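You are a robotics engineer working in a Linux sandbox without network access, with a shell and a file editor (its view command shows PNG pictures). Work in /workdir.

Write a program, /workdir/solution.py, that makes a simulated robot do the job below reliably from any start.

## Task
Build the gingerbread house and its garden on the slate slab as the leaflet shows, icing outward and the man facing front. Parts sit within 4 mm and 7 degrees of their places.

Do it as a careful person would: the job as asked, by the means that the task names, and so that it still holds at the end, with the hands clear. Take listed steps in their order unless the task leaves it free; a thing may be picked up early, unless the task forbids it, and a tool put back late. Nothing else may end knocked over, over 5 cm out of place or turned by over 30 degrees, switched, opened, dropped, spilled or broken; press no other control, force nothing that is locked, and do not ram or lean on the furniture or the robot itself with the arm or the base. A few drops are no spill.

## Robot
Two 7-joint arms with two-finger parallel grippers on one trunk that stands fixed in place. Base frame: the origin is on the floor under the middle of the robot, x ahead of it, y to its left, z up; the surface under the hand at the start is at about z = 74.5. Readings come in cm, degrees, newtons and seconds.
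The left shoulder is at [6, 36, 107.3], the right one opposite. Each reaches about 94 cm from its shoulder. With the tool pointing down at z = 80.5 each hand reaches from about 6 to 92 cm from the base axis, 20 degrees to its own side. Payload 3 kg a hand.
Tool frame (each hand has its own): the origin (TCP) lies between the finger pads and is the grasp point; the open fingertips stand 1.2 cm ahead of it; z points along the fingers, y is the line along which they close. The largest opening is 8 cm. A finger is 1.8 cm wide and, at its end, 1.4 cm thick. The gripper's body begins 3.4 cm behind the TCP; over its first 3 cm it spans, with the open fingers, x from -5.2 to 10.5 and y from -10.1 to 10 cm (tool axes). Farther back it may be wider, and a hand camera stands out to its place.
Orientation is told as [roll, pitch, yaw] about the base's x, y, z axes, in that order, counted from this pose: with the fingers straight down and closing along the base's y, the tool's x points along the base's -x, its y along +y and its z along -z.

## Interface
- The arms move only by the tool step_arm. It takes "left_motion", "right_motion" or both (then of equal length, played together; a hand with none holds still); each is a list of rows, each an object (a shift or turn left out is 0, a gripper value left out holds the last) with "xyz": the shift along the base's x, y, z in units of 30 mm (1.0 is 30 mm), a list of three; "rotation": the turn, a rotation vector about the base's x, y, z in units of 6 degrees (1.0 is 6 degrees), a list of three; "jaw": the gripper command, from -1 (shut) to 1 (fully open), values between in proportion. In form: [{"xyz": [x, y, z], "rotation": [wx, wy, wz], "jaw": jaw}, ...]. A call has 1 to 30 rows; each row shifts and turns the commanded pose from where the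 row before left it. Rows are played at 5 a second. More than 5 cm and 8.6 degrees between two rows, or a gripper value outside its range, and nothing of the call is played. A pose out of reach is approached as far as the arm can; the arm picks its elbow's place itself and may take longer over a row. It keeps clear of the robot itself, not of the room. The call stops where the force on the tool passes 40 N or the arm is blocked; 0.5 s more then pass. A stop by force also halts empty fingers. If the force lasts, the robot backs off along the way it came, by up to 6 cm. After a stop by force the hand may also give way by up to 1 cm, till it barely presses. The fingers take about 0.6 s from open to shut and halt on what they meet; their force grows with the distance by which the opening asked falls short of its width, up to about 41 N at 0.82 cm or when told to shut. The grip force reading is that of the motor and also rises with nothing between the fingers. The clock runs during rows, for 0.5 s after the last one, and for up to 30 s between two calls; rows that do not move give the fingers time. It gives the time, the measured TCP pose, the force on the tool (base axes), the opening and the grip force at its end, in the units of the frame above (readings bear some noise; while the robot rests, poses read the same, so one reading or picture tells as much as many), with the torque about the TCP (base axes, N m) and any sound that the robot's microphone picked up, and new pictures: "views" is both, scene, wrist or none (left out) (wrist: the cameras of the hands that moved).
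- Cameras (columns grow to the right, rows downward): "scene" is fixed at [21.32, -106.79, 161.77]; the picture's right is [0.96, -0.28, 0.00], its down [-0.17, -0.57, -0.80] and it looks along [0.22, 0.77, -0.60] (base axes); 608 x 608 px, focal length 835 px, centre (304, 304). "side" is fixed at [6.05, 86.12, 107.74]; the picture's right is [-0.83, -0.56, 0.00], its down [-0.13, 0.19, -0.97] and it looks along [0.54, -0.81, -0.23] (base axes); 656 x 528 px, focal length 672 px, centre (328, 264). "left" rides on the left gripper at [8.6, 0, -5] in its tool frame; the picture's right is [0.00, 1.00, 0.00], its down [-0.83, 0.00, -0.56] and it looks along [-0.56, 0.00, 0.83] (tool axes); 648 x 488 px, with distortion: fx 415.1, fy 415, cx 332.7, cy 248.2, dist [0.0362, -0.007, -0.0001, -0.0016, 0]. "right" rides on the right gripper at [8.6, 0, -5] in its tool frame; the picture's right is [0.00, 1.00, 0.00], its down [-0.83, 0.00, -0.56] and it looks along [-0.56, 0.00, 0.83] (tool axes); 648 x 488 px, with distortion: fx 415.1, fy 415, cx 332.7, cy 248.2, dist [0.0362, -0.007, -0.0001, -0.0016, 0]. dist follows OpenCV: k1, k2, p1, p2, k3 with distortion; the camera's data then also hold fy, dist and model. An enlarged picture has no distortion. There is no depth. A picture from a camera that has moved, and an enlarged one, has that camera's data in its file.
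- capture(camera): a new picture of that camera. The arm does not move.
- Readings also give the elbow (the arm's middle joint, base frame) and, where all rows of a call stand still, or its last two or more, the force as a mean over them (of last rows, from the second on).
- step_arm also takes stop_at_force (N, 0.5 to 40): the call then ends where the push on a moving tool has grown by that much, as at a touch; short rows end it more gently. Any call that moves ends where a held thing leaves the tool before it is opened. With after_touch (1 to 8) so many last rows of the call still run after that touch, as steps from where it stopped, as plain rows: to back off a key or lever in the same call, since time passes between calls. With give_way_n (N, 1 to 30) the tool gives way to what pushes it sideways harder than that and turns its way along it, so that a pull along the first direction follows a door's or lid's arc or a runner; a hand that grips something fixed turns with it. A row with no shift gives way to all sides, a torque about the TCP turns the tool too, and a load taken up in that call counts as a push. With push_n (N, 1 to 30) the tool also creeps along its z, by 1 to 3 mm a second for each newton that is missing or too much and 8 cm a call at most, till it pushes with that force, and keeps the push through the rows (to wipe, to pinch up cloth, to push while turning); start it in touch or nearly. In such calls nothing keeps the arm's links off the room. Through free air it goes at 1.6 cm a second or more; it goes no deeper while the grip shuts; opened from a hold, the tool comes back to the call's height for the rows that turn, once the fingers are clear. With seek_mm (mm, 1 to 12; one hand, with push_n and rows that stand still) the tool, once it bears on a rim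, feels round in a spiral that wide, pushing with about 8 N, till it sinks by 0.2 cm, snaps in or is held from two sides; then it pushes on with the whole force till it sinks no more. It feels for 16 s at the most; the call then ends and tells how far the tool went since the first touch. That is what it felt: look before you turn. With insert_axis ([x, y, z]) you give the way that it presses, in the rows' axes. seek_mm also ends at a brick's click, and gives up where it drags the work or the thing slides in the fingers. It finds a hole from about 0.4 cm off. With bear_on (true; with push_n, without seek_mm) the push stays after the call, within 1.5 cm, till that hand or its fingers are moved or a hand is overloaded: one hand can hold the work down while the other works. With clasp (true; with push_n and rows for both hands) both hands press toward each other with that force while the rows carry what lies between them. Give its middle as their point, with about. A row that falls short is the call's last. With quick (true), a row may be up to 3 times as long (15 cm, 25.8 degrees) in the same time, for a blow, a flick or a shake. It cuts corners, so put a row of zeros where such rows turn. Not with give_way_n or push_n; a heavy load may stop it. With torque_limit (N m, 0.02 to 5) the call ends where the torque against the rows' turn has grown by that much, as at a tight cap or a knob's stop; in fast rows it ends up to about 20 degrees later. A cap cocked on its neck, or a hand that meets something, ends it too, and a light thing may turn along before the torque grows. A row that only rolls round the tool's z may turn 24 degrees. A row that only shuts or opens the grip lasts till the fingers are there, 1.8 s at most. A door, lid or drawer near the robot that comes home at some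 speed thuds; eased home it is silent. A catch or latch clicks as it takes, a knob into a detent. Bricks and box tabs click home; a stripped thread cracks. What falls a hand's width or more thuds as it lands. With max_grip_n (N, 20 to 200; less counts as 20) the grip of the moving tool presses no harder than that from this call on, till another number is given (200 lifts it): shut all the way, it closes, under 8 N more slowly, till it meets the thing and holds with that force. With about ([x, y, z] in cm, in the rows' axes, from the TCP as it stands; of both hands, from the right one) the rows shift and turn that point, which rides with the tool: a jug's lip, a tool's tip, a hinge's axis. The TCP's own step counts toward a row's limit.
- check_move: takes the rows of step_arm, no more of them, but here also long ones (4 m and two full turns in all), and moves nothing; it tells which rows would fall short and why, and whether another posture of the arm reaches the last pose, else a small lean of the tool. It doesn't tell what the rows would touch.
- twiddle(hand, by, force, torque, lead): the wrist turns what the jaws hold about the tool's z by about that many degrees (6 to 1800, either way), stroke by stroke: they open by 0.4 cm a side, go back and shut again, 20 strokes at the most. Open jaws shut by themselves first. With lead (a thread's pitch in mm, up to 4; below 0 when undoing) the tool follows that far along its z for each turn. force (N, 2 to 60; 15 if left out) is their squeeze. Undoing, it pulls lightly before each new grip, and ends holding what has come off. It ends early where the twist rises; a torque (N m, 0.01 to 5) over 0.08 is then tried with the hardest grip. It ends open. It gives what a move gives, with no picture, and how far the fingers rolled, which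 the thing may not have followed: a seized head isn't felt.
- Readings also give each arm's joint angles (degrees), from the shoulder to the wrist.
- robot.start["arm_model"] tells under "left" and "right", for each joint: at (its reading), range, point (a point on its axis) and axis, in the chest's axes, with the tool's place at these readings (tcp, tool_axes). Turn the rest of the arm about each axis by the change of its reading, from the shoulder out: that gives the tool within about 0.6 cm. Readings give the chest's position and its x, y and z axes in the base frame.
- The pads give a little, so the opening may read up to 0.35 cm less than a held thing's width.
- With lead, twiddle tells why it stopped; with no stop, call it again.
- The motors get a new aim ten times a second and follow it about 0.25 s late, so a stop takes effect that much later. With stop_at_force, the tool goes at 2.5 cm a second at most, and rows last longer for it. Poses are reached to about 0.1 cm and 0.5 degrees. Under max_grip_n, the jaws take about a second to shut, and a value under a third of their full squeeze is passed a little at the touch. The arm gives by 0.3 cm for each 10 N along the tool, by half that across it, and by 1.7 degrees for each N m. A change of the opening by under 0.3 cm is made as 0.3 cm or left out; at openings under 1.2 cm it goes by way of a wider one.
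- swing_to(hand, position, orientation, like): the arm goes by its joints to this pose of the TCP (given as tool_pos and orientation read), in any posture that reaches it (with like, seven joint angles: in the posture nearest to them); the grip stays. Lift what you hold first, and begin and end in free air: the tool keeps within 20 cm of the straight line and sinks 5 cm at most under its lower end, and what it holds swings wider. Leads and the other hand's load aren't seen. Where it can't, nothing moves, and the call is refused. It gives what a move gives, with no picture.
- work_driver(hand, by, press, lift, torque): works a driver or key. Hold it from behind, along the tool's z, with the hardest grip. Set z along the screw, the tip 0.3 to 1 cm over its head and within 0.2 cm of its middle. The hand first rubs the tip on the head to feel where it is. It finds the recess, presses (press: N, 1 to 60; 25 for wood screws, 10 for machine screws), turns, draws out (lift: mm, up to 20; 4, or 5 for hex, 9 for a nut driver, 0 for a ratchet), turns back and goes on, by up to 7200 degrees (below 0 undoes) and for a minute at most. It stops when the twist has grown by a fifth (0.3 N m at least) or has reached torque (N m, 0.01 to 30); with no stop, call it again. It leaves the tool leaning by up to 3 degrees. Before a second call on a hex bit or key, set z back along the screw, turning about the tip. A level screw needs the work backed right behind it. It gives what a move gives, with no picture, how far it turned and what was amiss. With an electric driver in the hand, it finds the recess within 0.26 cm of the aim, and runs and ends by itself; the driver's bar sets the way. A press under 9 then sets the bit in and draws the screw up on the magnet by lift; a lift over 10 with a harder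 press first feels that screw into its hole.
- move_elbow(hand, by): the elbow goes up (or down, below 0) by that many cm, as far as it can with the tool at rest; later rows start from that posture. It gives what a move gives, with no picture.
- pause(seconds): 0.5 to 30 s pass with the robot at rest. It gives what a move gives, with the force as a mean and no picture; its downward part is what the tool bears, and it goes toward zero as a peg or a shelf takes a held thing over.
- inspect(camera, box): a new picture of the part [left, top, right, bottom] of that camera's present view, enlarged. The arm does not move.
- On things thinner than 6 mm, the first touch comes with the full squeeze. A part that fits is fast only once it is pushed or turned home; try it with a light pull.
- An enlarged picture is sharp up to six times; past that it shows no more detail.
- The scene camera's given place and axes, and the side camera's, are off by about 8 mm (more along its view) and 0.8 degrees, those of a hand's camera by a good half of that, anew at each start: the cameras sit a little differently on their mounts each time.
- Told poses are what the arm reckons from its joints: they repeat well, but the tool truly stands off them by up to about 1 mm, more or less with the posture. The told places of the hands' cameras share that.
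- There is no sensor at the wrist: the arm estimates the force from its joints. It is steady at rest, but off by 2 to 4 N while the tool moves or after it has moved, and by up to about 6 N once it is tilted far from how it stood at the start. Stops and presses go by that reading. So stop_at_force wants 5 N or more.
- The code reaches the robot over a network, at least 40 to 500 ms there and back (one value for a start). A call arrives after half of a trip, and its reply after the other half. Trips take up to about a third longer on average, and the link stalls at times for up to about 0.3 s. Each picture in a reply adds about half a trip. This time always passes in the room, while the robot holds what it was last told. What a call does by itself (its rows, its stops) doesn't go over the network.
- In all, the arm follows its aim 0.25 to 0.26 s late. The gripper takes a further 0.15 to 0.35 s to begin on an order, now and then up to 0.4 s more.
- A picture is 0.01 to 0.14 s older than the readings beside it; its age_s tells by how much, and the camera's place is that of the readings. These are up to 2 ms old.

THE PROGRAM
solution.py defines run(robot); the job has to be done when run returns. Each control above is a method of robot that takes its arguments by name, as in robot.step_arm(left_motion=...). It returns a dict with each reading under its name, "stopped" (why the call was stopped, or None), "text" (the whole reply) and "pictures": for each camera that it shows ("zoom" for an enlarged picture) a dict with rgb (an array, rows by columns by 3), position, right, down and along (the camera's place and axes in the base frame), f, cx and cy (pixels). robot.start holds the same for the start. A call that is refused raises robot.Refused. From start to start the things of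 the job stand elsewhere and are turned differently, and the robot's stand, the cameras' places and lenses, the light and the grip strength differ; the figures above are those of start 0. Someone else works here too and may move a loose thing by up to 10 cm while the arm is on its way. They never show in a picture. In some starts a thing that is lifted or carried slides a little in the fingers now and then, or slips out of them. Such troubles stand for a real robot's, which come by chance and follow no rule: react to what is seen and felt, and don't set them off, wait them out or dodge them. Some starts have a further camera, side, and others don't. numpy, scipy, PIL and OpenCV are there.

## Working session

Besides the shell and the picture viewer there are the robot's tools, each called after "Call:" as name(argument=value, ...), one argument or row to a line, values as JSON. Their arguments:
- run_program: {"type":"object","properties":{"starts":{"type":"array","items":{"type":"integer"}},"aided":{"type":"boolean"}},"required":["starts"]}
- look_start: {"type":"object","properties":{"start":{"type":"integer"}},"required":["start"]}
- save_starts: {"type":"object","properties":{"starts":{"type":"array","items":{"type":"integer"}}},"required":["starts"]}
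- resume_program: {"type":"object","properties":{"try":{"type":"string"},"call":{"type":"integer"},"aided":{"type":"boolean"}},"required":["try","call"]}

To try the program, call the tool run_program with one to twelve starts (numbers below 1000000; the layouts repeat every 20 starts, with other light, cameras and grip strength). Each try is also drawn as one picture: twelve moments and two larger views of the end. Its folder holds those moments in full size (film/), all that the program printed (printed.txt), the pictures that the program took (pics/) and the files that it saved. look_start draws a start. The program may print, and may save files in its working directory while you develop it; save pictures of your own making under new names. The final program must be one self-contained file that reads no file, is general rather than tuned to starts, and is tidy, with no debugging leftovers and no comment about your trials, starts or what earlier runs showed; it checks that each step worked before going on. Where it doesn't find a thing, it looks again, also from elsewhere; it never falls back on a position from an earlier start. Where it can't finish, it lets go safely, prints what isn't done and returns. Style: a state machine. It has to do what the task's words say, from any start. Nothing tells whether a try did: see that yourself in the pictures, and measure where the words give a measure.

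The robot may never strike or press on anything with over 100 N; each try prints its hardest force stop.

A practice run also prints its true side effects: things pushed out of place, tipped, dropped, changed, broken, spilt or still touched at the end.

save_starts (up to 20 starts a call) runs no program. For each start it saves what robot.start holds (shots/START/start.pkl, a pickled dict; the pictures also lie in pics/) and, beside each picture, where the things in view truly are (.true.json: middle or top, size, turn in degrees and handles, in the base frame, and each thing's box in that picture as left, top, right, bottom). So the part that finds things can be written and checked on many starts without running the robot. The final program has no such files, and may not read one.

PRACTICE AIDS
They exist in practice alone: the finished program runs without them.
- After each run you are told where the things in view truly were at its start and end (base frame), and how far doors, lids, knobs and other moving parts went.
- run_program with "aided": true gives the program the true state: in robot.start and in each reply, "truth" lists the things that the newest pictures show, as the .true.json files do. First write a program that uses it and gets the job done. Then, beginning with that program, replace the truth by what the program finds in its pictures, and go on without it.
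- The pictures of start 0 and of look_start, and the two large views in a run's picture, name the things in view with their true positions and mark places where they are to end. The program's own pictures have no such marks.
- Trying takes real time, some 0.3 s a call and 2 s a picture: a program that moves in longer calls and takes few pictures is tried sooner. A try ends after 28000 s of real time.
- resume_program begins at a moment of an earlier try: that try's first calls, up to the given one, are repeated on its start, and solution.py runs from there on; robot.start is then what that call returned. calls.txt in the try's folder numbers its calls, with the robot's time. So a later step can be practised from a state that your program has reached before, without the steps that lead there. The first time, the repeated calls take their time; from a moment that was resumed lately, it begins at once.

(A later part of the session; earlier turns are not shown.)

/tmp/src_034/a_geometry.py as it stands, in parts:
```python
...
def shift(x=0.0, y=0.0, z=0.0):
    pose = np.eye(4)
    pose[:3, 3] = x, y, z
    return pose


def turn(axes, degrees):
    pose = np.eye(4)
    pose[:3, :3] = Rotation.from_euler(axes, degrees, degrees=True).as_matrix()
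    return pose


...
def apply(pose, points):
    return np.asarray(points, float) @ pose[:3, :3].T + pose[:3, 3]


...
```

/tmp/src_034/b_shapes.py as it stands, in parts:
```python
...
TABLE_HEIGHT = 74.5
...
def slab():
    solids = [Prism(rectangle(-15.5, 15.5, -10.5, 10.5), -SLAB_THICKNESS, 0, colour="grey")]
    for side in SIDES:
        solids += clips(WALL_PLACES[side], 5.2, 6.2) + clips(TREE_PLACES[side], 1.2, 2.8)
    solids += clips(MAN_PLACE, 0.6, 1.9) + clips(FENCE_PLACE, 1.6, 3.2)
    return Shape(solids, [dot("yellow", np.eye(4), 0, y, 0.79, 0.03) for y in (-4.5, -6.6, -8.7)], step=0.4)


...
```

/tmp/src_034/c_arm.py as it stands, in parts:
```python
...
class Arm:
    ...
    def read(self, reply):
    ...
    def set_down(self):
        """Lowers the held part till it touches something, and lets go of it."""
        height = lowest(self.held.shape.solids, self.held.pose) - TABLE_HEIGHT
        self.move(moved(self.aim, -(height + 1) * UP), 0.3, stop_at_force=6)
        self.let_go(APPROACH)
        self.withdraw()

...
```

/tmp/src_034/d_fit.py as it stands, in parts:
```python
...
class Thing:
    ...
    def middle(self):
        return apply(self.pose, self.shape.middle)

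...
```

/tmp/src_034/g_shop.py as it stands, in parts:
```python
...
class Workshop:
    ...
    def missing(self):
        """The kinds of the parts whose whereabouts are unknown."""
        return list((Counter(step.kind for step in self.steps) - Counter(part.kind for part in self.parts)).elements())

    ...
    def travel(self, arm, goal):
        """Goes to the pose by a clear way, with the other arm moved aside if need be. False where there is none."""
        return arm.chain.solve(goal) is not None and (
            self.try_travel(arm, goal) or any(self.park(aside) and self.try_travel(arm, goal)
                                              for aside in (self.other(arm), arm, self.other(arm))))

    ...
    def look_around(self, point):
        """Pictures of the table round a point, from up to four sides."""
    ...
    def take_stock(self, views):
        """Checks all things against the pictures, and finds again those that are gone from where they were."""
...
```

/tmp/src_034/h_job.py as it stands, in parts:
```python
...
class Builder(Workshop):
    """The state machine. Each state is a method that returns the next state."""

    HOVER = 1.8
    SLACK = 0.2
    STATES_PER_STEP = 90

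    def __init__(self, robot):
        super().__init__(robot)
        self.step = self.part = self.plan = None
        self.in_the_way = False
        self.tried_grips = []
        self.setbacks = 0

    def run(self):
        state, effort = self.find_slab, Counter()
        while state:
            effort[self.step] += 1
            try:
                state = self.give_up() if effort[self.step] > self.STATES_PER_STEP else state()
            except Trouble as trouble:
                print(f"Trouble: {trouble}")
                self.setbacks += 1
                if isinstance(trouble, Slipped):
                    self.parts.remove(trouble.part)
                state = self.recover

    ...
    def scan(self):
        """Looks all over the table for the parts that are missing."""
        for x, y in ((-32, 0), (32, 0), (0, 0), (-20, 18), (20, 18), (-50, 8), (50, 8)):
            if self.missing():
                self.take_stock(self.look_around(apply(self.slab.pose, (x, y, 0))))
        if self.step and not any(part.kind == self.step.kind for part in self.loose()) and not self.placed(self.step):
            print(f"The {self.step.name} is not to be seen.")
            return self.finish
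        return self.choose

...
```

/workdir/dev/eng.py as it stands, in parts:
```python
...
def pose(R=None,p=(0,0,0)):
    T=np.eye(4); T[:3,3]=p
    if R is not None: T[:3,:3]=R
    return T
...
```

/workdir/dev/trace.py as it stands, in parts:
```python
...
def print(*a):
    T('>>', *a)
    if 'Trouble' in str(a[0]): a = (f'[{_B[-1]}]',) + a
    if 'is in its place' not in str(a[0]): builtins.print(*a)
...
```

```bash
cd /workdir; export PYTHONPATH=dev:/tmp:$PYTHONPATH; cat > /tmp/m.py <<'E'
import numpy as np, solution as S
# slab; wall, door, short, tall, roof, wall, plain, short, tall, roof, man, fence, stick
D={400:"49.8 4.0 -84;51.8 8.6 78.9 -174;47.8 3.7 81.5 -84;54.9 -6.8 78.9 96;54.9 -6.8 79.9 -174;52.8 0.7 85.6 -84;52.7 -0.3 78.9 6;56.8 4.6 81.5 96;52.6 15.6 78.9 96;52.6 15.6 79.9 -174;51.9 7.7 85.6 96;42.0 11.7 79.2 -84;43.7 -5.1 77.6 96;52.3 4.2 87.7 96",
401:"56.6 -12.1 -99;59.8 -8.0 78.9 171;54.7 -11.7 81.5 -99;58.8 -23.8 78.9 -99;58.9 -23.8 79.9 -9;58.6 -15.9 85.6 81;58.3 -16.9 78.9 -9;63.5 -13.1 81.5 81;62.3 -1.6 78.9 -99;62.3 -1.5 79.9 -9;59.8 -8.9 85.6 81;51.1 -2.6 79.2 -99;48.3 -19.3 77.6 81;59.2 -12.4 87.7 -99",
402:"52.1 -7.5 -95;54.8 -3.2 78.9 175;50.1 -7.3 81.5 -94;55.1 -19.1 78.9 -95;55.1 -19.1 79.9 175;54.3 -11.2 85.6 -95;54.2 -12.2 78.9 -5;59.0 -8.0 81.5 86;56.9 3.4 78.9 86;56.9 3.3 79.9 176;54.8 -4.1 85.6 -95;45.8 1.4 79.2 -95;44.4 -15.4 77.6 85;54.6 -7.7 87.7 -95",
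405:"46.1 -5.7 -88;48.4 -1.0 78.9 -178;44.1 -5.7 81.5 -88;50.6 -16.8 78.9 -88;50.6 -16.7 79.9 -178;48.5 -1.9 85.6 92;48.7 -10.0 78.9 2;53.1 -5.3 81.5 92;49.7 5.7 78.9 -88;49.6 5.7 79.9 -178;48.7 -9.0 85.6 -88;38.8 2.5 79.2 -87;39.4 -14.4 77.6 92;48.5 -5.5 87.7 92",
407:"38.5 -4.8 -89;40.9 -0.2 78.9 -179;36.4 -4.7 81.5 -90;42.6 -16.0 78.9 -90;42.5 -15.9 79.9 -179;41.0 -1.1 85.6 -90;41.0 -9.2 78.9 1;45.5 -4.6 81.5 91;42.4 6.5 78.9 90;42.4 6.5 79.9 0;41.0 -8.2 85.6 90;31.4 3.6 79.2 -89;31.6 -13.3 77.6 90;41.0 -4.7 87.7 -90",
410:"50.4 -1.8 -99;53.6 2.3 78.9 171;48.5 -1.4 81.5 -99;52.5 -13.6 78.9 -99;52.5 -13.6 79.9 171;52.4 -5.6 85.6 81;52.2 -6.6 78.9 -9;57.3 -2.8 81.5 81;56.2 8.6 78.9 81;56.1 8.6 79.9 171;53.5 1.4 85.6 81;44.8 7.7 79.2 -99;42.1 -9.0 77.6 81;52.9 -2.1 87.7 -99",
412:"56.8 -7.0 -88;59.2 -2.5 78.9 -177;54.9 -7.1 81.5 -88;61.3 -18.1 78.9 -87;61.3 -18.1 79.9 -177;59.5 -10.4 85.6 -88;59.5 -11.4 78.9 3;63.8 -6.7 81.5 92;60.3 4.4 78.9 -88;60.4 4.3 79.9 3;59.2 -3.3 85.6 92;49.5 1.2 79.2 -88;50.2 -15.8 77.6 92;59.3 -6.9 87.7 -88",
414:"38.4 -2.9 -87;40.6 1.8 78.9 -177;36.4 -2.9 81.5 -87;42.9 -13.9 78.9 -87;42.9 -14.0 79.9 -177;41.0 -6.2 85.6 -87;41.1 -7.2 78.9 3;45.4 -2.5 81.5 93;41.8 8.6 78.9 93;41.8 8.6 79.9 3;40.6 0.9 85.6 -87;30.9 5.3 79.2 -86;31.8 -11.7 77.6 93;40.8 -2.7 87.7 -87",
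415:"53.4 -10.6 -92;55.9 -6.2 78.9 179;51.4 -10.6 81.5 -92;57.0 -22.0 78.9 -92;57.1 -22.0 79.9 -2;55.8 -14.2 85.6 89;55.7 -15.2 78.9 -1;60.3 -10.8 81.5 88;57.6 0.5 78.9 -91;57.7 0.5 79.9 -1;55.9 -7.1 85.6 -91;46.6 -1.9 79.2 -92;46.1 -18.9 77.6 89;55.9 -10.7 87.8 -96",
416:"41.4 -11.6 -85;43.6 -6.9 78.9 -175;39.5 -11.7 81.5 -85;46.3 -22.5 78.9 -85;46.3 -22.5 79.9 -175;43.6 -7.8 85.6 95;44.3 -15.8 78.9 5;48.4 -11.0 81.5 95;44.4 0.0 78.9 -86;44.4 -0.1 79.9 4;44.2 -14.9 85.6 -85;33.7 -3.7 79.2 -85;35.1 -20.6 77.6 95;44.0 -11.4 87.7 95",
417:"46.5 -6.4 -82;48.3 -1.6 78.9 -172;44.4 -6.7 81.5 -82;52.0 -17.0 78.9 -82;52.0 -17.0 79.9 -172;49.5 -9.6 85.6 -82;49.6 -10.5 78.9 8;53.3 -5.4 81.5 98;48.9 5.3 78.9 -82;48.9 5.3 79.9 8;48.4 -2.5 85.6 -82;38.4 1.0 79.2 -82;40.8 -15.8 77.6 98;49.0 -6.0 87.7 98",
418:"54.4 -6.9 -76;55.7 -1.9 78.9 -166;52.5 -7.3 81.5 -76;61.0 -16.8 78.9 -76;61.0 -16.8 79.9 14;55.8 -2.8 85.6 -76;57.9 -10.6 78.9 14;61.1 -5.2 81.5 104;55.4 4.9 78.9 -76;55.4 4.9 79.9 -166;57.7 -9.7 85.6 -76;45.5 -0.4 79.2 -76;49.7 -16.9 77.6 105;56.7 -6.3 87.8 104"}
kinds=["wall","door gable","short tree","tall tree","roof","wall","plain gable","short tree","tall tree","roof","man","fence","stick"]
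ref={"wall":[(-4.5,2.5,78.9,-90,360),(4.5,2.5,78.9,90,360)],"door gable":[(0,-2,81.5,0,360)],"plain gable":[(0,7,81.5,180,360)],
"short tree":[(s*11.3,4,78.9,0,180) for s in(-1,1)],"tall tree":[(s*11.3,4,79.9,90,180) for s in(-1,1)],"roof":[(s*3.55,2.5,85.6,0,180) for s in(-1,1)],
"man":[(-8.5,-7,79.2,0,360)],"fence":[(8.5,-7,77.6,0,180)],"stick":[(0,2.5,87.7,0,180)]}
for n,t in D.items():
    rows=[np.array(r.split(),float) for r in t.split(';')]; sx,sy,a=rows[0]; c,s=np.cos(np.radians(a)),np.sin(np.radians(a)); out=[]
    for k,(x,y,z,w) in zip(kinds,rows[1:]):
        p=np.array([c*(x-sx)+s*(y-sy),-s*(x-sx)+c*(y-sy),z]); r=min(ref[k],key=lambda r:np.linalg.norm(p-r[:3]))
        out.append((np.linalg.norm(p-r[:3])*10,abs((w-a-r[3]+r[4]/2)%r[4]-r[4]/2),k))
    print(n,'worst %.1f mm (%s)'%(max(out)[0],max(out)[2]),' worst %.0f deg (%s)'%max(out,key=lambda o:o[1])[1:])
E
PYTHONPATH=. python3 /tmp/m.py
```

```text
Traceback (most recent call last):
  File "/tmp/m.py", line 1, in <module>
    import numpy as np, solution as S
  File "/workdir/solution.py", line 11, in <module>
    import cv2
ModuleNotFoundError: No module named 'cv2'
```

View /workdir/runs/035_start415/film.png

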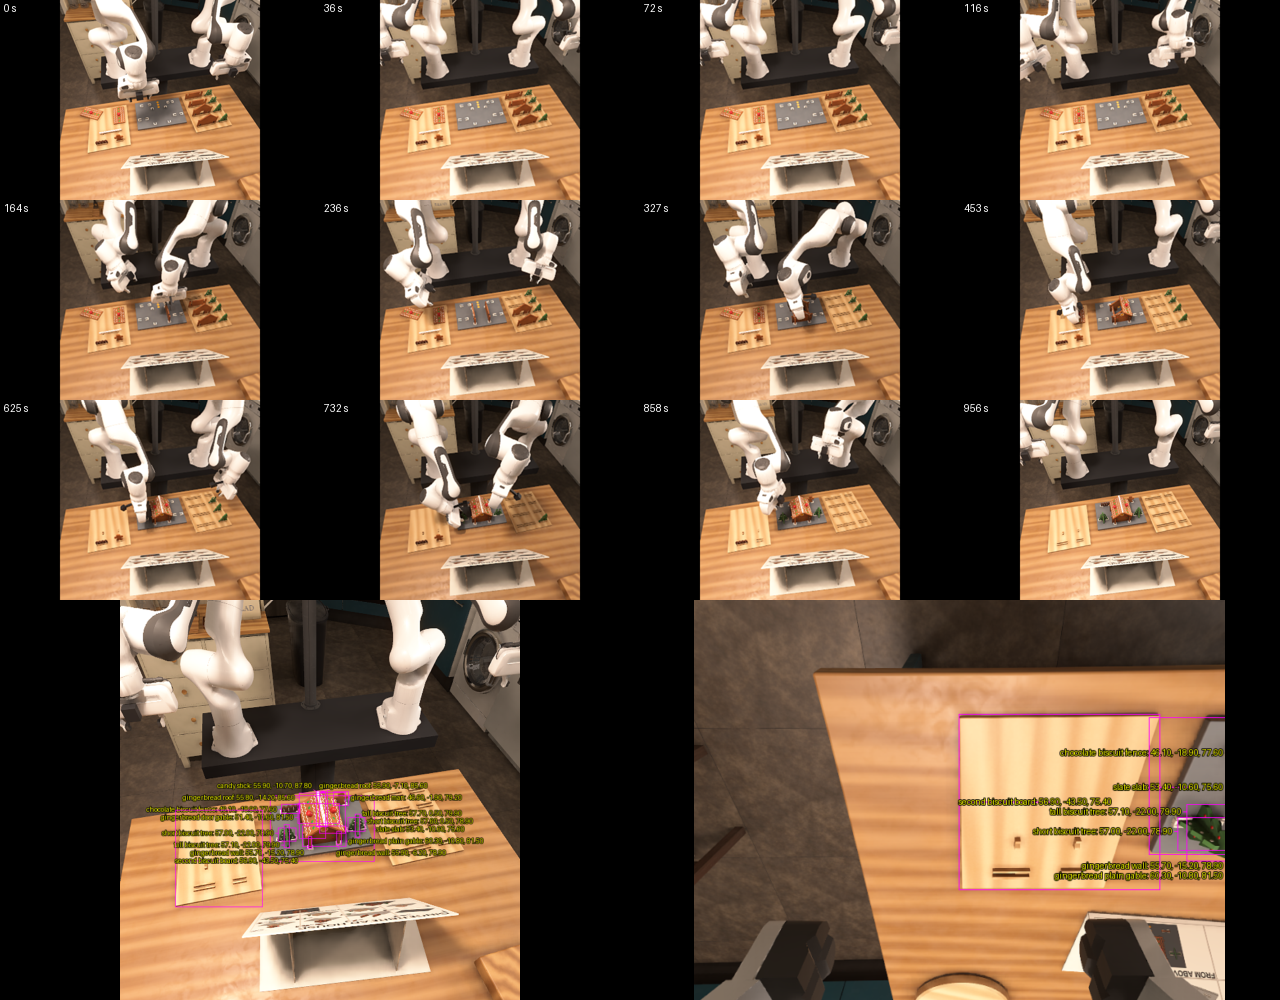

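View /workdir/runs/035_start410/film.png

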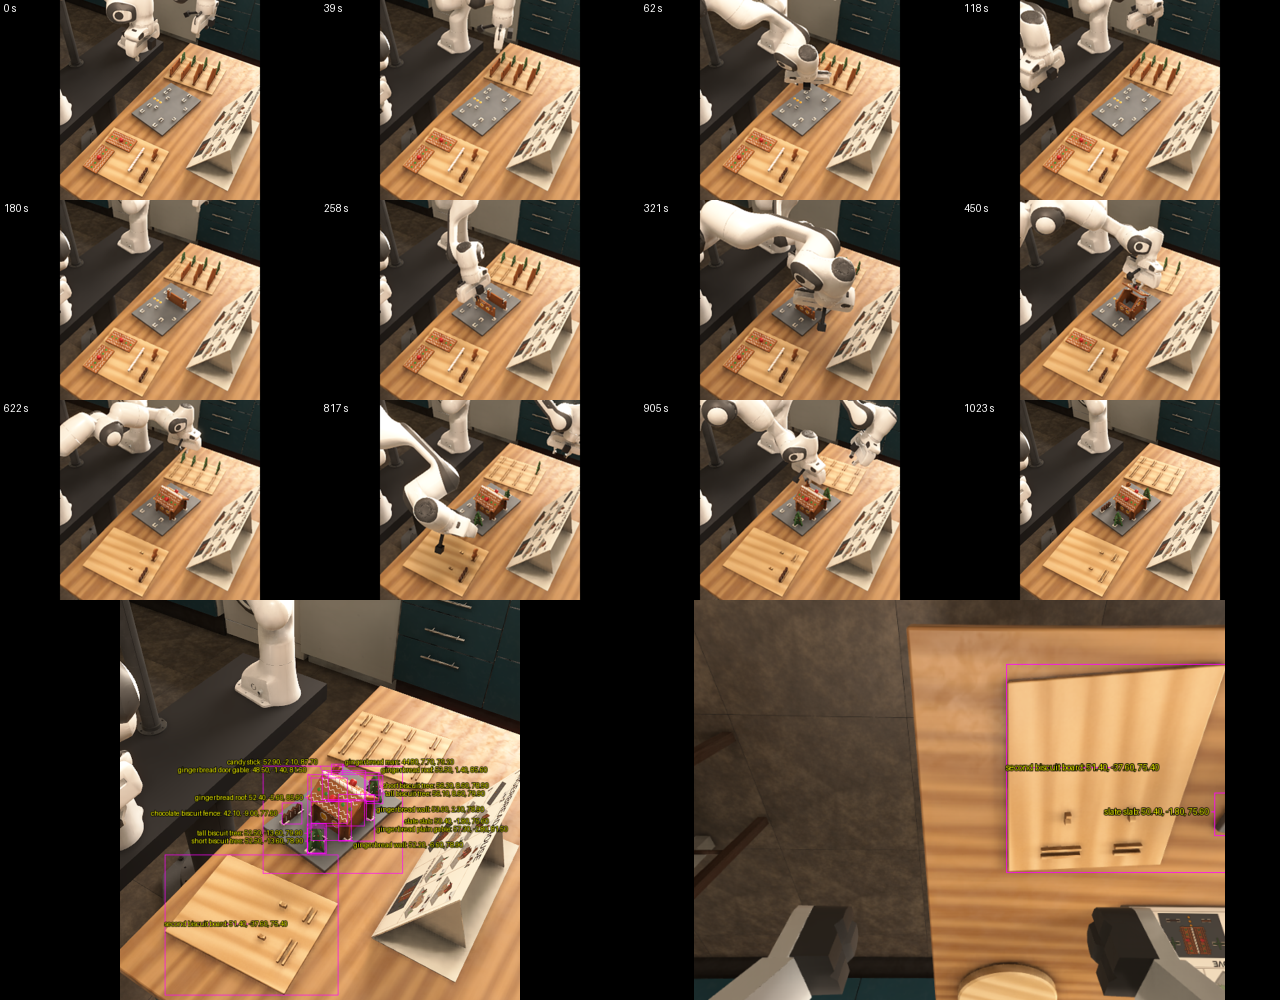

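```bash
cd /workdir; sed -i 's/, solution as S//' /tmp/m.py; python3 /tmp/m.py; ls runs/035_start415/pics | grep png | sort -n | tr '\n' ' '; echo; grep -n pause runs/035_start415/calls.txt
```

```text
400 worst 1.5 mm (roof)  worst 0 deg (wall)
401 worst 1.9 mm (roof)  worst 0 deg (wall)
402 worst 2.0 mm (tall tree)  worst 1 deg (door gable)
405 worst 1.9 mm (tall tree)  worst 1 deg (man)
407 worst 2.3 mm (tall tree)  worst 1 deg (door gable)
410 worst 1.6 mm (short tree)  worst 0 deg (wall)
412 worst 1.3 mm (tall tree)  worst 1 deg (wall)
414 worst 1.7 mm (roof)  worst 1 deg (man)
415 worst 2.0 mm (short tree)  worst 4 deg (stick)
416 worst 1.2 mm (door gable)  worst 1 deg (short tree)
417 worst 1.3 mm (plain gable)  worst 0 deg (wall)
418 worst 2.0 mm (tall tree)  worst 1 deg (fence)
000_left.png 000_right.png 000_scene.png 000_side.png 006_left.png 009_left.png 012_left.png 017_left.png 022_left.png 026_left.png 035_right.png 038_right.png 044_right.png 049_right.png 052_right.png 064_left.png 067_left.png 071_left.png 073_right.png 076_right.png 081_left.png 082_zoom.png 089_left.png 092_left.png 103_left.png 104_right.png 105_zoom.png 110_left.png 111_right.png 113_zoom.png 116_left.png 117_right.png 118_zoom.png 125_left.png 126_zoom.png 131_left.png 135_left.png 150_left.png 151_right.png 152_zoom.png 154_left.png 155_right.png 156_zoom.png 161_left.png 162_right.png 163_zoom.png 167_left.png 168_right.png 169_zoom.png 173_left.png 174_zoom.png 182_left.png 185_left.png 195_left.png 196_right.png 197_zoom.png 204_left.png 205_right.png 206_zoom.png 210_left.png 211_right.png 212_zoom.png 216_left.png 217_zoom.png 222_left.png 225_left.png 235_left.png 236_right.png 237_zoom.png 243_left.png 244_right.png 245_zoom.png 248_left.png 249_right.png 250_zoom.png 255_right.png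 256_zoom.png 259_right.png 262_right.png 282_right.png 283_left.png 284_zoom.png 289_right.png 290_left.png 291_zoom.png 294_right.png 295_left.png 296_zoom.png 300_right.png 301_zoom.png 304_right.png 307_right.png 320_right.png 323_right.png 326_right.png 330_right.png 332_right.png 333_zoom.png 336_right.png 340_right.png 351_right.png 352_left.png 353_zoom.png 359_right.png 360_left.png 361_zoom.png 364_right.png 365_left.png 366_zoom.png 369_right.png 370_zoom.png 373_right.png 376_right.png 392_right.png 393_left.png 394_zoom.png 400_right.png 401_left.png 402_zoom.png 405_right.png 406_left.png 407_zoom.png 410_left.png 411_zoom.png 421_right.png 424_right.png 442_right.png 443_left.png 444_zoom.png 449_right.png 450_left.png 451_zoom.png 454_right.png 455_left.png 456_zoom.png 459_left.png 460_zoom.png 464_left.png 467_left.png 477_left.png 478_right.png 479_zoom.png 483_left.png 484_right.png 485_zoom.png 489_left.png 490_right.png 491_zoom.png 494_left.png 495_right.png 497_zoom.png 500_left.png 501_zoom.png 511_right.png 515_right.png 528_right.png 529_left.png 530_zoom.png 532_right.png 533_left.png 534_zoom.png 540_right.png 541_left.png 542_zoom.png 546_right.png 547_left.png 548_zoom.png 551_left.png 552_zoom.png 556_left.png 559_left.png 569_left.png 570_right.png 571_zoom.png 577_left.png 578_right.png 579_zoom.png 582_left.png 583_right.png 584_zoom.png 587_right.png 588_zoom.png 593_right.png 596_right.png 615_right.png 616_left.png 617_zoom.png 619_right.png 620_left.png 621_zoom.png 626_right.png 627_left.png 628_zoom.png 631_right.png 632_left.png 633_zoom.png 638_right.png 639_zoom.png 643_right.png 646_right.png 656_right.png 657_left.png 658_zoom.png 663_right.png 664_left.png 665_zoom.png 669_right.png 670_left.png 671_zoom.png 674_right.png 675_left.png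 676_zoom.png 684_right.png 686_right.png 689_right.png 693_right.png 
274:274 401.9 s pause
```

```bash
cd /workdir; cat > dev/pics.py <<'E'
import json,glob,os,cv2,numpy as np,sys
run,want=sys.argv[1],[int(a) for a in sys.argv[2:]]
num=lambda f:int(os.path.basename(f).split('_')[0])
fs=[f for f in sorted(glob.glob(f'runs/{run}/pics/*.png'), key=num) if num(f) in want]
ims=[]
for f in fs:
    d=json.load(open(f[:-4]+'.json')); print(os.path.basename(f), [round(v,1) for v in d['position']], [round(v,2) for v in d['along']])
    im=cv2.resize(cv2.imread(f),(486,366)); cv2.putText(im,os.path.basename(f),(5,20),0,0.7,(0,255,255),2); ims.append(im)
while len(ims)%3: ims.append(np.zeros_like(ims[0]))
cv2.imwrite('/tmp/s.png',np.vstack([np.hstack(ims[i:i+3]) for i in range(0,len(ims),3)]))
E
python3 dev/pics.py 035_start415 301 304 307 320 333 340 405 407 689; sed -n 262,280p runs/035_start415/calls.txt | tr '\n' ';'
```

```text
301_zoom.png [41.9, -50.9, 99.4] [0.29, 0.49, -0.82]
304_right.png [50.0, -42.8, 89.2] [0.0, 0.33, -0.94]
307_right.png [50.0, -43.9, 84.8] [0.0, 0.33, -0.94]
320_right.png [27.1, -37.1, 111.3] [0.57, 0.0, -0.82]
333_zoom.png [41.9, -51.0, 99.3] [0.29, 0.49, -0.82]
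340_right.png [50.1, -46.9, 80.3] [0.0, 0.76, -0.65]
405_right.png [64.7, -10.9, 98.2] [-0.59, 0.02, -0.81]
407_zoom.png [30.9, 10.3, 104.3] [0.69, -0.59, -0.42]
689_right.png [53.4, 4.9, 115.4] [-0.0, -0.39, -0.92]
262 385.6 s swing_to;263 385.7 s capture;264 385.8 s inspect;265 388.1 s step_arm;266 389.8 s swing_to;267 389.9 s capture;268 390.9 s step_arm;269 393.0 s step_arm;270 393.1 s capture;271 395.6 s step_arm;272 397.4 s step_arm;273 398.4 s step_arm;274 401.9 s pause;275 404.5 s step_arm;276 406.6 s swing_to;277 407.9 s swing_to;278 409.2 s swing_to;279 410.6 s swing_to;280 412.5 s swing_to;
```

View /tmp/s.png

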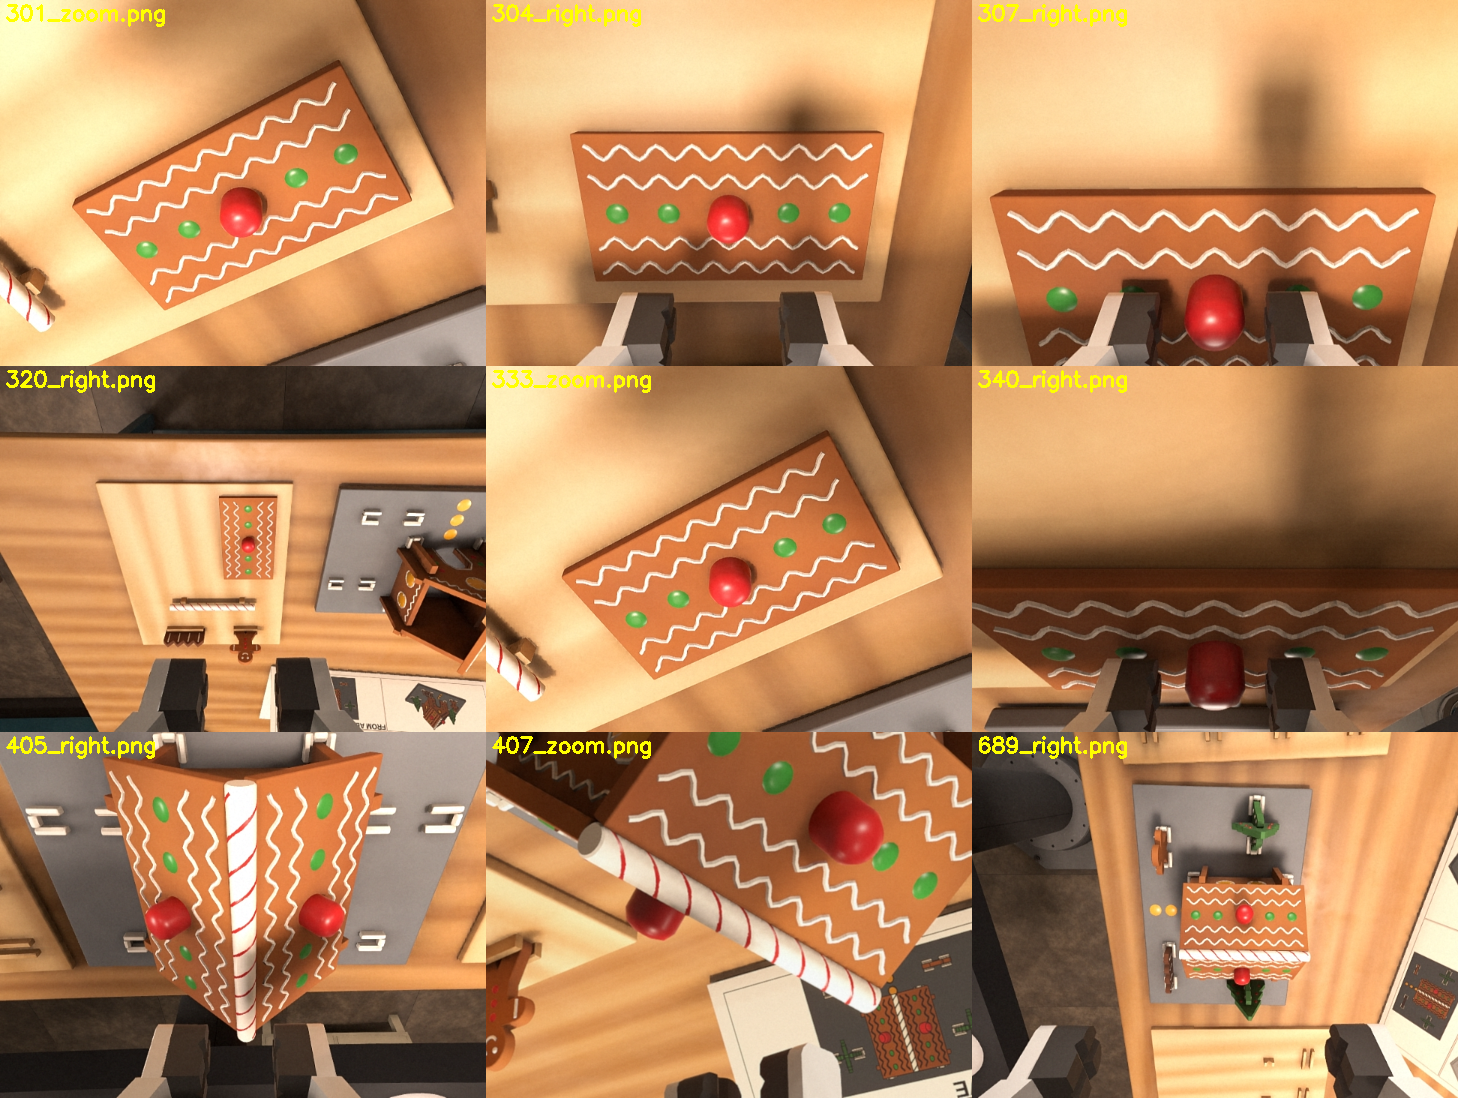

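```bash
cd /workdir; for r in 025 028 034 035; do echo "== $r"; cat runs/${r}_start*/printed.txt | grep -E "Trouble|Not done" | sort | uniq -c | sort -rn; done; echo; grep -l "stick slipped" runs/*/printed.txt | while read f; do echo "$f: $(tail -1 $f)"; done; echo; for f in runs/034_start*/printed.txt; do echo "$f: $(grep -c slipped $f) slips; $(grep Trouble $f | sort -u | tr '\n' ';')"; done
```

```text
== 025
      2 Trouble: the short tree slipped out of the fingers
      2 Trouble: the roof is no longer where it was
      1 Trouble: the wall slipped out of the fingers
      1 Trouble: the tall tree slipped out of the fingers
      1 Trouble: the stick slipped out of the fingers
      1 Trouble: the man slipped out of the fingers
      1 Trouble: the left arm was stopped on its way
      1 Trouble: the left arm finds no clear way
      1 Trouble: the fingers met something at the tall tree
== 028
     45 Trouble: the left hand was stopped on its way up
      5 Trouble: the wall slipped out of the fingers
      4 Trouble: the left arm was stopped on its way
      3 Trouble: the tall tree slipped out of the fingers
      3 Trouble: the stick is not seen where it was
      2 Trouble: the fingers met something at the tall tree
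      1 Trouble: the wall does not come free
      1 Trouble: the roof slipped out of the fingers
      1 Trouble: the roof is no longer where it was
      1 Trouble: the right hand was stopped on its way up
      1 Trouble: the right hand was stopped on its way down
      1 Not done: left wall, right wall, door gable, plain gable, left roof, right roof, candy stick, right short tree, left short tree, right tall tree, left tall tree, man, fence.
== 034
     16 Trouble: the stick is not seen where it was
      2 Trouble: the wall slipped out of the fingers
      2 Trouble: the stick is no longer where it was
      1 Trouble: the tall tree slipped out of the fingers
      1 Trouble: the stick slipped out of the fingers
      1 Trouble: the plain gable slipped out of the fingers
      1 Trouble: the man slipped out of the fingers
      1 Trouble: the left arm finds no clear way
      1 Trouble: the left arm did not get on: stopped (left hand): the held thing left the tool; the commanded pose is now the measured one
      1 Trouble: the fingers did not close on the wall
      1 Trouble: the door gable slipped out of the fingers
      1 Not done: candy stick, right short tree, left short tree, right tall tree, left tall tree, man, fence.
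== 035
      3 Trouble: the wall slipped out of the fingers
      1 Trouble: the roof slipped out of the fingers
      1 Trouble: the roof does not come free
      1 Trouble: the left arm finds no clear way

runs/025_start119/printed.txt: The house and its garden are built.
runs/034_start307/printed.txt: Not done: candy stick, right short tree, left short tree, right tall tree, left tall tree, man, fence.

runs/034_start203/printed.txt: 0 slips; 
runs/034_start212/printed.txt: 0 slips; 
runs/034_start214/printed.txt: 0 slips; 
runs/034_start304/printed.txt: 0 slips; 
runs/034_start306/printed.txt: 0 slips; 
runs/034_start307/printed.txt: 3 slips; Trouble: the fingers did not close on the wall;Trouble: the left arm finds no clear way;Trouble: the plain gable slipped out of the fingers;Trouble: the stick is no longer where it was;Trouble: the stick is not seen where it was;Trouble: the stick slipped out of the fingers;Trouble: the wall slipped out of the fingers;
runs/034_start308/printed.txt: 0 slips; 
runs/034_start309/printed.txt: 0 slips; 
runs/034_start311/printed.txt: 0 slips; 
runs/034_start313/printed.txt: 1 slips; Trouble: the wall slipped out of the fingers;
runs/034_start319/printed.txt: 0 slips; 
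runs/034_start323/printed.txt: 3 slips; Trouble: the door gable slipped out of the fingers;Trouble: the left arm did not get on: stopped (left hand): the held thing left the tool; the commanded pose is now the measured one;Trouble: the man slipped out of the fingers;Trouble: the tall tree slipped out of the fingers;
```

```bash
cd /workdir; sed -n 1,30p solution.py; grep -n "#" solution.py | grep -v -- "# ----" | head -40; grep -n -i -E "open\(|pickle|truth|debug|TODO|start [0-9]|trial" solution.py; awk 'length>120' solution.py | wc -l
```

```text
"""Builds the gingerbread house and its garden on the slate slab.

Lengths are in cm and angles in degrees. Poses are 4 x 4 matrices.
"""
from collections import Counter, defaultdict
from contextlib import suppress
from dataclasses import dataclass, replace
from functools import cached_property, lru_cache
from itertools import combinations, islice, product

import cv2
import numpy as np
from scipy.optimize import least_squares
from scipy.spatial.distance import cdist
from scipy.spatial.transform import Rotation


# ---------------------------------------------------------------- geometry

UP = np.array([0.0, 0.0, 1.0])


def shift(x=0.0, y=0.0, z=0.0):
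    pose = np.eye(4)
    pose[:3, 3] = x, y, z
    return pose


def turn(axes, degrees):
    pose = np.eye(4)
406:# Places in the slab's frame: x to the right, y to the back, z up from its top.
953:# Shifts, either way, after which a part still looks much the same.
1283:# Ways out from among the things: the shift and the turn for each cm of height.
1287:# Grips across a plate's edges: the middle (x, z), the closing line's angle from x, and the width.
1296:# Ways to set the pads on a grip's middle, with a cost: deep, by their tips, by their corners, and a little aslant.
1770:        # The far side comes first, so that it gets the nearer of two like parts.
906:    """Draws each of the trial steps to the nearest strong edges; gives the best and its support."""
928:    trials = np.random.default_rng(0).normal(size=(100, 6)) * spread
929:    rounds = [(1.0, 0.1, trials, [0.2, 0.2, 0.14, 0.1, 0.07, 0.05, 0.05]),
930:              (0.2, 0.15, trials[:12] * 0.2, [0.1, 0.07, 0.05, 0.03, 0.02]),
931:              (0.0, 0.1, trials[:1] * 0, [0.04, 0.02, 0.01, 0, 0, 0.03])]
1212:    count, climbers, trials = 12000, 150, 8
1221:        parents = np.repeat(chosen, trials)
1224:        steps[::trials], flips[::trials] = 0, len(half_turns) - 1
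1228:        chosen = scores.reshape(-1, trials).argmax(1) + np.arange(0, len(scores), trials)
1575:def is_in_the_open(part, arms, around):
1619:        for plan in plans[:60] if end and is_in_the_open(end, arms, around) else []:
0
```

```bash
cd /workdir; python3 - <<'E'
import json,glob,os,numpy as np
num=lambda f:int(os.path.basename(f).split('_')[0])
out=[]
for f in sorted(glob.glob('runs/034_start307/pics/*.json'), key=num):
    if num(f)>630:
        d=json.load(open(f)); p,a=np.array(d['position']),np.array(d['along']); t=(78.5-p[2])/a[2]; q=p+t*a
        if 'zoom' not in f and abs(t-40)<0.8: out.append((round(q[0]),round(q[1])))
seq=[]
for q in out:
    if not seq or np.hypot(q[0]-seq[-1][0],q[1]-seq[-1][1])>3: seq.append(q)
print(seq)
E
cat dev/prep.py; cat dev/trace.py | head -70; cat build.sh
```

```text
[(47, -34), (32, -3), (38, 27), (19, -2), (44, 21), (61, 65), (45, 21), (38, 27), (39, -37), (46, -69), (38, 27), (39, -37), (46, -70), (41, -26), (49, -66), (33, -39), (40, -39), (47, -70), (42, -23), (38, 27), (39, -37), (47, -69), (49, -38), (41, -30), (48, -66), (75, -32), (56, -75)]
# prep.py RUN CALL STATE -> /tmp/prep.py : a dev hook that loads the builder's state of that moment
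from tools import *
import base64
R=Try(sys.argv[1]); B=R.builder(int(sys.argv[2]),sys.argv[3])
st=pickle.load(open(f"/workdir/shots/{int(R.dir.split('start')[-1].split('_')[0])%20}/start.pkl",'rb'))
D=dict(slab=B.slab.pose.tolist(),parts=[(t.kind,t.pose.tolist()) for t in B.parts],fixtures=[(t.kind,t.pose.tolist()) for t in B.fixtures if t],
  arms=[dict(mount=a.mount.tolist(),cast=list(map(float,a.cast)),aim=a.aim.tolist(),held=B.parts.index(a.held) if a.held else None,in_hand=a.in_hand.tolist() if a.held else None) for a in B.arms],
  step=B.steps.index(B.step),part=B.parts.index(B.part) if B.part else None)
open('/tmp/prep.py','w').write(f'''
_D={D!r}
def _prepare(b):
    b.slab=Thing('slab',np.array(_D['slab'])); b.parts=[Thing(k,np.array(p)) for k,p in _D['parts']]; b.fixtures=[Thing(k,np.array(p)) for k,p in _D['fixtures']]
    for a,d in zip(b.arms,_D['arms']):
        a.mount,a.cast,a.aim=np.array(d['mount']),np.array(d['cast']),np.array(d['aim'])
        if d['held'] is not None: a.held,a.in_hand=b.parts[d['held']],np.array(d['in_hand'])
    b.step=b.steps[_D['step']]; b.part=None if _D['part'] is None else b.parts[_D['part']]
    b.find_slab=b.{sys.argv[3]}
''')


# ======== dev only
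import pickle, time, sys, traceback, builtins
np.set_printoptions(precision=2, suppress=True, linewidth=200)
_T = open('trace.txt', 'w'); _LOG = dict(views=[], fits=[]); _B = []; _t0 = time.time()
def untwist(pose):
    return np.r_[pose[:3, 3], Rotation.from_matrix(pose[:3, :3]).as_rotvec(degrees=True)]
def T(*a): builtins.print(*a, file=_T, flush=True)
def print(*a):
    T('>>', *a)
    if 'Trouble' in str(a[0]): a = (f'[{_B[-1]}]',) + a
    if 'is in its place' not in str(a[0]): builtins.print(*a)
_photo = Workshop.photo
def photo(self, arm, box=None):
    v = _photo(self, arm, box); v.index = len(_LOG['views'])
    _LOG['views'].append(dict(side=arm.side, box=box, pose=v.pose, focal=v.focal, centre=v.centre, dist=v.distortion, cast=v.cast,
        poses={a.side: a.pose for a in self.arms}, openings={a.side: a.opening for a in self.arms}, joints={a.side: a.joints for a in self.arms}, state=_B[-1] if _B else '',
        mounts={a.side: a.mount for a in self.arms}, call=self.robot.n))
    return v
Workshop.photo = photo
def _note(thing, S, views, others, extra, **k):
    T(f'   fit#{len(_LOG["fits"])} {thing.kind} v{[v.index for v in views]} agree {S.agreement:.2f} seen {S.seen:.0f}', *extra)
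    _LOG['fits'].append(dict(kind=thing.kind, pose=thing.pose, result=S.thing.pose, merit=S.merit, views=[(v.index, v.pose) for v in views], others=[(t.kind, t.pose) for t in others if t is not thing], **k))
_refine = refine
def refine(thing, views, others, spread):
    S = _refine(thing, views, others, spread)
    if sys._getframe(1).f_code.co_name not in ('identify', '<genexpr>', 'variant'):
        _note(thing, S, views, others, [np.r_[S.thing.middle - thing.middle, difference(thing.pose, S.thing.pose)[3:]]], spread=spread)
    return S
_widely = refine_widely
def refine_widely(thing, views, others, spread):
    S = _widely(thing, views, others, spread)
    _note(thing, S, views, others, [np.r_[S.thing.middle - thing.middle, difference(thing.pose, S.thing.pose)[3:]]], spread=spread)
    return S
_held = refine_held
def refine_held(part, views, others, hand):
    S = _held(part, views, others, hand)
    _note(part, S, views, others, ['tool', untwist(inverse(hand) @ S.thing.pose @ inverse(part.pose) @ hand)], hand=hand)
    return S
_identify = identify
def identify(kinds, guesses, views, known, *a):
    t = time.time(); F = _identify(kinds, guesses, views, known, *a)
    if kinds:
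        T(f'   identify#{len(_LOG["fits"])} v{[v.index for v in views]} {len(F)}/{len(kinds)} {time.time()-t:.0f}s', '; '.join(f'{x.kind} {x.middle.round(1)} up {x.pose[2, :3].round(2)}' for x in F) if len(kinds) < 9 else '')
        _LOG['fits'].append(dict(kinds=list(kinds), views=[(v.index, v.pose) for v in views], others=[(t.kind, t.pose) for t in known], found=[(t.kind, t.pose) for t in F]))
    return F
def _tl(P): return round(np.degrees(np.arccos(np.clip(-P[2, 2], -1, 1))))
def _wrapplan(name):
    f = getattr(Planner, name)
    def g(self, *a):
        t = time.time(); P = f(self, *a)
        if sys._getframe(1).f_code.co_name in ('decide', 'present', 'carry', 'align'):
            if P: T('  ', name, P.arm.side, P.grip.pose[:3, 3], 'w', P.grip.width, 'tilt', _tl(self.part.pose @ P.grip.pose), P.goal is not None and _tl(P.goal @ P.grip.pose), 'drop', P.drop, 'cost', round(float(P.cost), 1), f'{time.time()-t:.0f}s')
            else: T('  ', name, 'NO PLAN', f'{time.time()-t:.0f}s')
            _LOG.setdefault('plans', []).append(dict(name=name, part=(self.part.kind, self.part.pose), goal=self.goals[0], rise=self.rise, others=[(t.kind, t.pose) for t in self.others], ok=bool(P), grip=P.grip and (P.grip.pose, P.grip.width), view=len(_LOG['views'])))
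        return P
    setattr(Planner, name, g)
for _n in ('transfer', 'fetch', 'relay', 'handover', 'setting'): _wrapplan(_n)
_dragging = dragging
def dragging(part, *a):
    t = time.time(); P = _dragging(part, *a)
    T('   dragging', P and (P.arm.side, 'tilt', _tl(part.pose @ P.grip.pose), part.at(P.goal).middle - part.middle, difference(part.pose, P.goal)[5]), f'{time.time()-t:.0f}s')
    return P
_finish = Arm.finish
def finish(self, reply, aim):
    _LOG['clock'] = reply['clock']
    extra = [l for l in reply['text'].split('\n') if 'heard' in l.lower()]
    if reply['stopped'] or extra: T('   STOP', self.side, (reply['stopped'] or '')[:90], extra, reply[self.side + '_ft_force'], 'left to go', aim[:3, 3] - reply[self.side + '_tool_pos'], 'w', reply[self.side + '_grip_width'])
    try: return _finish(self, reply, aim)
#!/bin/sh
# build.sh [dev file ...]: concatenates the sources (and dev extras) into solution.py
cd /workdir; cat src/*.py "$@" > solution.py; python3 -m py_compile solution.py && wc -l solution.py
```

```bash
cd /workdir; export PYTHONPATH=dev:/tmp:$PYTHONPATH; cat dev/ed.py; python3 - <<'E'
import re
def sub(path, old, new):
    s=open(path).read(); assert s.count(old)==1,(path,old,s.count(old)); open(path,'w').write(s.replace(old,new))
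sub('src/a_geometry.py','from itertools import combinations, islice, product','from itertools import combinations, cycle, islice, product')
sub('src/h_job.py','''    STATES_PER_STEP = 90
''','''    STATES_PER_STEP = 90
    SCAN_SPOTS = ((-32, 0, 0), (32, 0, 0), (0, 0, 0), (-20, 18, 0), (20, 18, 0), (-50, 8, 0), (50, 8, 0))
''')
sub('src/h_job.py','''        self.setbacks = 0

    def run(self):''','''        self.setbacks = 0
        self.spots = cycle(self.SCAN_SPOTS)

    def run(self):''')
sub('src/h_job.py','''            except Trouble as trouble:''','''            except (Trouble, self.robot.Refused) as trouble:''')
sub('src/h_job.py','''        """Looks all over the table for the parts that are missing."""
        for x, y in ((-32, 0), (32, 0), (0, 0), (-20, 18), (20, 18), (-50, 8), (50, 8)):
            if self.missing():
                self.take_stock(self.look_around(apply(self.slab.pose, (x, y, 0))))
''','''        """Looks all over the table for the parts that are missing, going on from where it last looked."""
        for _ in self.SCAN_SPOTS:
            if self.missing():
                self.take_stock(self.look_around(apply(self.slab.pose, next(self.spots))))
''')
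E
sed -n 70,200p dev/trace.py
cat > dev/lost.py <<'E'


# ======== dev only: lays the stick far from its rest, forgets it, and sees whether it is found and taken again
_laid = []
_survey0 = Builder.survey
def survey(self):
    following = _survey0(self)
    self.steps.sort(key=lambda s: s.kind != 'stick')
    return following
Builder.survey = survey
def carry(self):
    arm, part = self.holder, self.part
    if _laid:
        print('TAKEN AGAIN', part.middle, 'laid at', _laid[0]); arm.set_down()
        return None
    origin, spot = part.pose.copy(), apply(self.slab.pose, _SPOT)
    for yaw in (40, 0, 80, -40, -80):
        if self.travel(arm, shift(spot[0], spot[1], TABLE_HEIGHT + 5) @ turn('z', yaw) @ shift(*-part.middle) @ arm.pose): break
    arm.set_down(); _laid.append(part.middle.copy()); print('laid at', part.middle)
    self.parts.remove(part); part.pose = origin
    return self.search
Builder.carry = carry
E
echo '_SPOT = (-6, 17, 0)' > /tmp/spot.py; ./build.sh dev/lost.py /tmp/spot.py dev/trace.py
```

```text
def sub(path, old, new):
    s = open(path).read(); assert s.count(old) == 1, (path, old, s.count(old)); open(path, 'w').write(s.replace(old, new))
def between(path, a, b, new):
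    s = open(path).read(); assert s.count(a) == 1, (path, a, s.count(a)); i = s.index(a); j = s.index(b, i); open(path, 'w').write(s[:i] + new + s[j:])
    try: return _finish(self, reply, aim)
    finally:
        d = gap(self.pose, aim)
        if not reply['stopped'] and (d[0] > .25 or d[1] > 1.2): T('   SHORT', self.side, np.round(d, 2), self.joints, reply['text'][:150].replace('\n', ' ') if 'short' in reply['text'] else '')
        if np.abs(reply[self.side + '_ft_force']).max() > 6.5 and not reply['stopped']: T('   force', self.side, reply[self.side + '_ft_force'])
Arm.finish = finish
_jaws = Arm.set_jaws
def set_jaws(self, opening):
    _jaws(self, opening)
    if opening == 0: T('   closed', self.opening)
Arm.set_jaws = set_jaws
class _Robot:
    def __init__(s, r): s.r = r; s.n = 0; s.start = r.start; s.Refused = r.Refused
    def __getattr__(s, k):
        def call(**a):
            s.n += 1
            try:
                r = getattr(s.r, k)(**a)
                if r.get('truth') and r.get('pictures'): _LOG.setdefault('truth', {})[len(_LOG['views'])] = r['truth']
                return r
            except s.r.Refused as e:
                T('   REFUSED', k, str(e)[:200]); raise
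        return call
def _wrap(name):
    f = getattr(Builder, name)
    def g(self):
        _B.append(name); T(f'{name} [{self.step.name if self.step else ""}] call {self.robot.n} t {_LOG.get("clock")} real {time.time()-_t0:.0f}')
        _LOG.setdefault('states', []).append(dict(name=name, call=self.robot.n, slab=self.slab and self.slab.pose, parts=[(t.kind, t.pose) for t in self.parts], fixtures=[(t.kind, t.pose) for t in self.fixtures],
            step=self.step and self.steps.index(self.step), part=self.parts.index(self.part) if self.part in self.parts else None, view=len(_LOG["views"]),
            arms=[dict(mount=a.mount, cast=a.cast, aim=a.aim, pose=a.pose, joints=a.joints, opening=a.opening, held=a.held and self.parts.index(a.held), in_hand=a.in_hand) for a in self.arms]))
        if name == 'choose': pickle.dump(_LOG, open('log.pkl', 'wb'))
        return f(self)
    g.__name__ = name; setattr(Builder, name, g)
_names = list(Builder.__dict__)
for _n in _names[_names.index('find_slab'):]:
    if not _n.startswith('_'): _wrap(_n)
def _prepare(b): pass
def run(robot):
    b = Builder(_Robot(robot))
    try: _prepare(b); b.run()
    except Exception: T(traceback.format_exc()); raise
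    finally:
        T('mounts', [untwist(a.mount) for a in b.arms], 'casts', [a.cast for a in b.arms], 'slab', b.slab and untwist(b.slab.pose))
        pickle.dump(_LOG, open('log.pkl', 'wb'))
2488 solution.py
```

Call:
resume_program(
  try="035_start407",
  call=1,
)

```text
start 407: the program ran to its end; ended at 232 s after 123 calls; force stops 0; side effects: none; picture: runs/036_start407/film.png
truly, at the start (base frame, cm): slate slab middle [38.5, -4.8, 75.6], turned -89.0 degrees; gingerbread wall middle [31.0, 21.2, 78.3], turned -91.0 degrees; gingerbread door gable middle [45.5, 20.9, 80.9], turned -91.0 degrees; short biscuit tree middle [31.2, 32.7, 78.3], turned -91.0 degrees; tall biscuit tree middle [45.7, 32.4, 79.3], turned -91.0 degrees; gingerbread roof middle [27.6, -29.7, 76.4], turned -5.0 degrees; gingerbread wall middle [38.0, 21.1, 78.3], turned -91.0 degrees; gingerbread plain gable middle [53.5, 20.8, 80.9], turned -91.0 degrees; short biscuit tree middle [38.2, 32.6, 78.3], turned -91.0 degrees; tall biscuit tree middle [53.7, 32.3, 79.3], turned -91.0 degrees; gingerbread roof middle [37.7, -44.6, 76.4], turned -28.0 degrees; gingerbread man middle [53.7, -34.4, 78.6], turned -98.0 degrees; chocolate biscuit fence middle [52.3, -44.3, 77.0], turned -98.0 degrees; candy stick middle [46.6, -38.5, 76.6], turned -8.0 degrees; gingerbread leaflet middle [75.4, -7.3, 87.8], turned -87.0 degrees; first biscuit board middle [42.5, 25.0, 75.3], turned -91.0 degrees
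truly, at the end (base frame, cm): slate slab middle [38.5, -4.8, 75.6], turned -89.0 degrees; gingerbread wall middle [31.0, 21.2, 78.3], turned -91.0 degrees; gingerbread door gable middle [45.5, 20.9, 80.9], turned -91.0 degrees; short biscuit tree middle [31.2, 32.7, 78.3], turned -91.0 degrees; tall biscuit tree middle [45.7, 32.4, 79.3], turned -91.0 degrees; gingerbread roof middle [27.6, -29.7, 76.4], turned -5.0 degrees; gingerbread wall middle [38.0, 21.1, 78.3], turned -91.0 degrees; gingerbread plain gable middle [53.5, 20.8, 80.9], turned -91.0 degrees; short biscuit tree middle [38.2, 32.6, 78.3], turned -91.0 degrees; tall biscuit tree middle [53.7, 32.3, 79.3], turned -91.0 degrees; gingerbread roof middle [37.8, -44.6, 76.4], turned -28.0 degrees; gingerbread man middle [53.7, -34.4, 78.6], turned -98.0 degrees; chocolate biscuit fence middle [52.3, -44.3, 77.0], turned -98.0 degrees; candy stick middle [55.6, 1.3, 75.0], turned -148.0 degrees; gingerbread leaflet middle [75.4, -7.3, 87.8], turned -87.0 degrees; first biscuit board middle [42.5, 25.0, 75.3], turned -91.0 degrees
laid at [55.44  1.26 75.12]
TAKEN AGAIN [55.66  1.23 77.9 ] laid at [55.44  1.26 75.12]
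```

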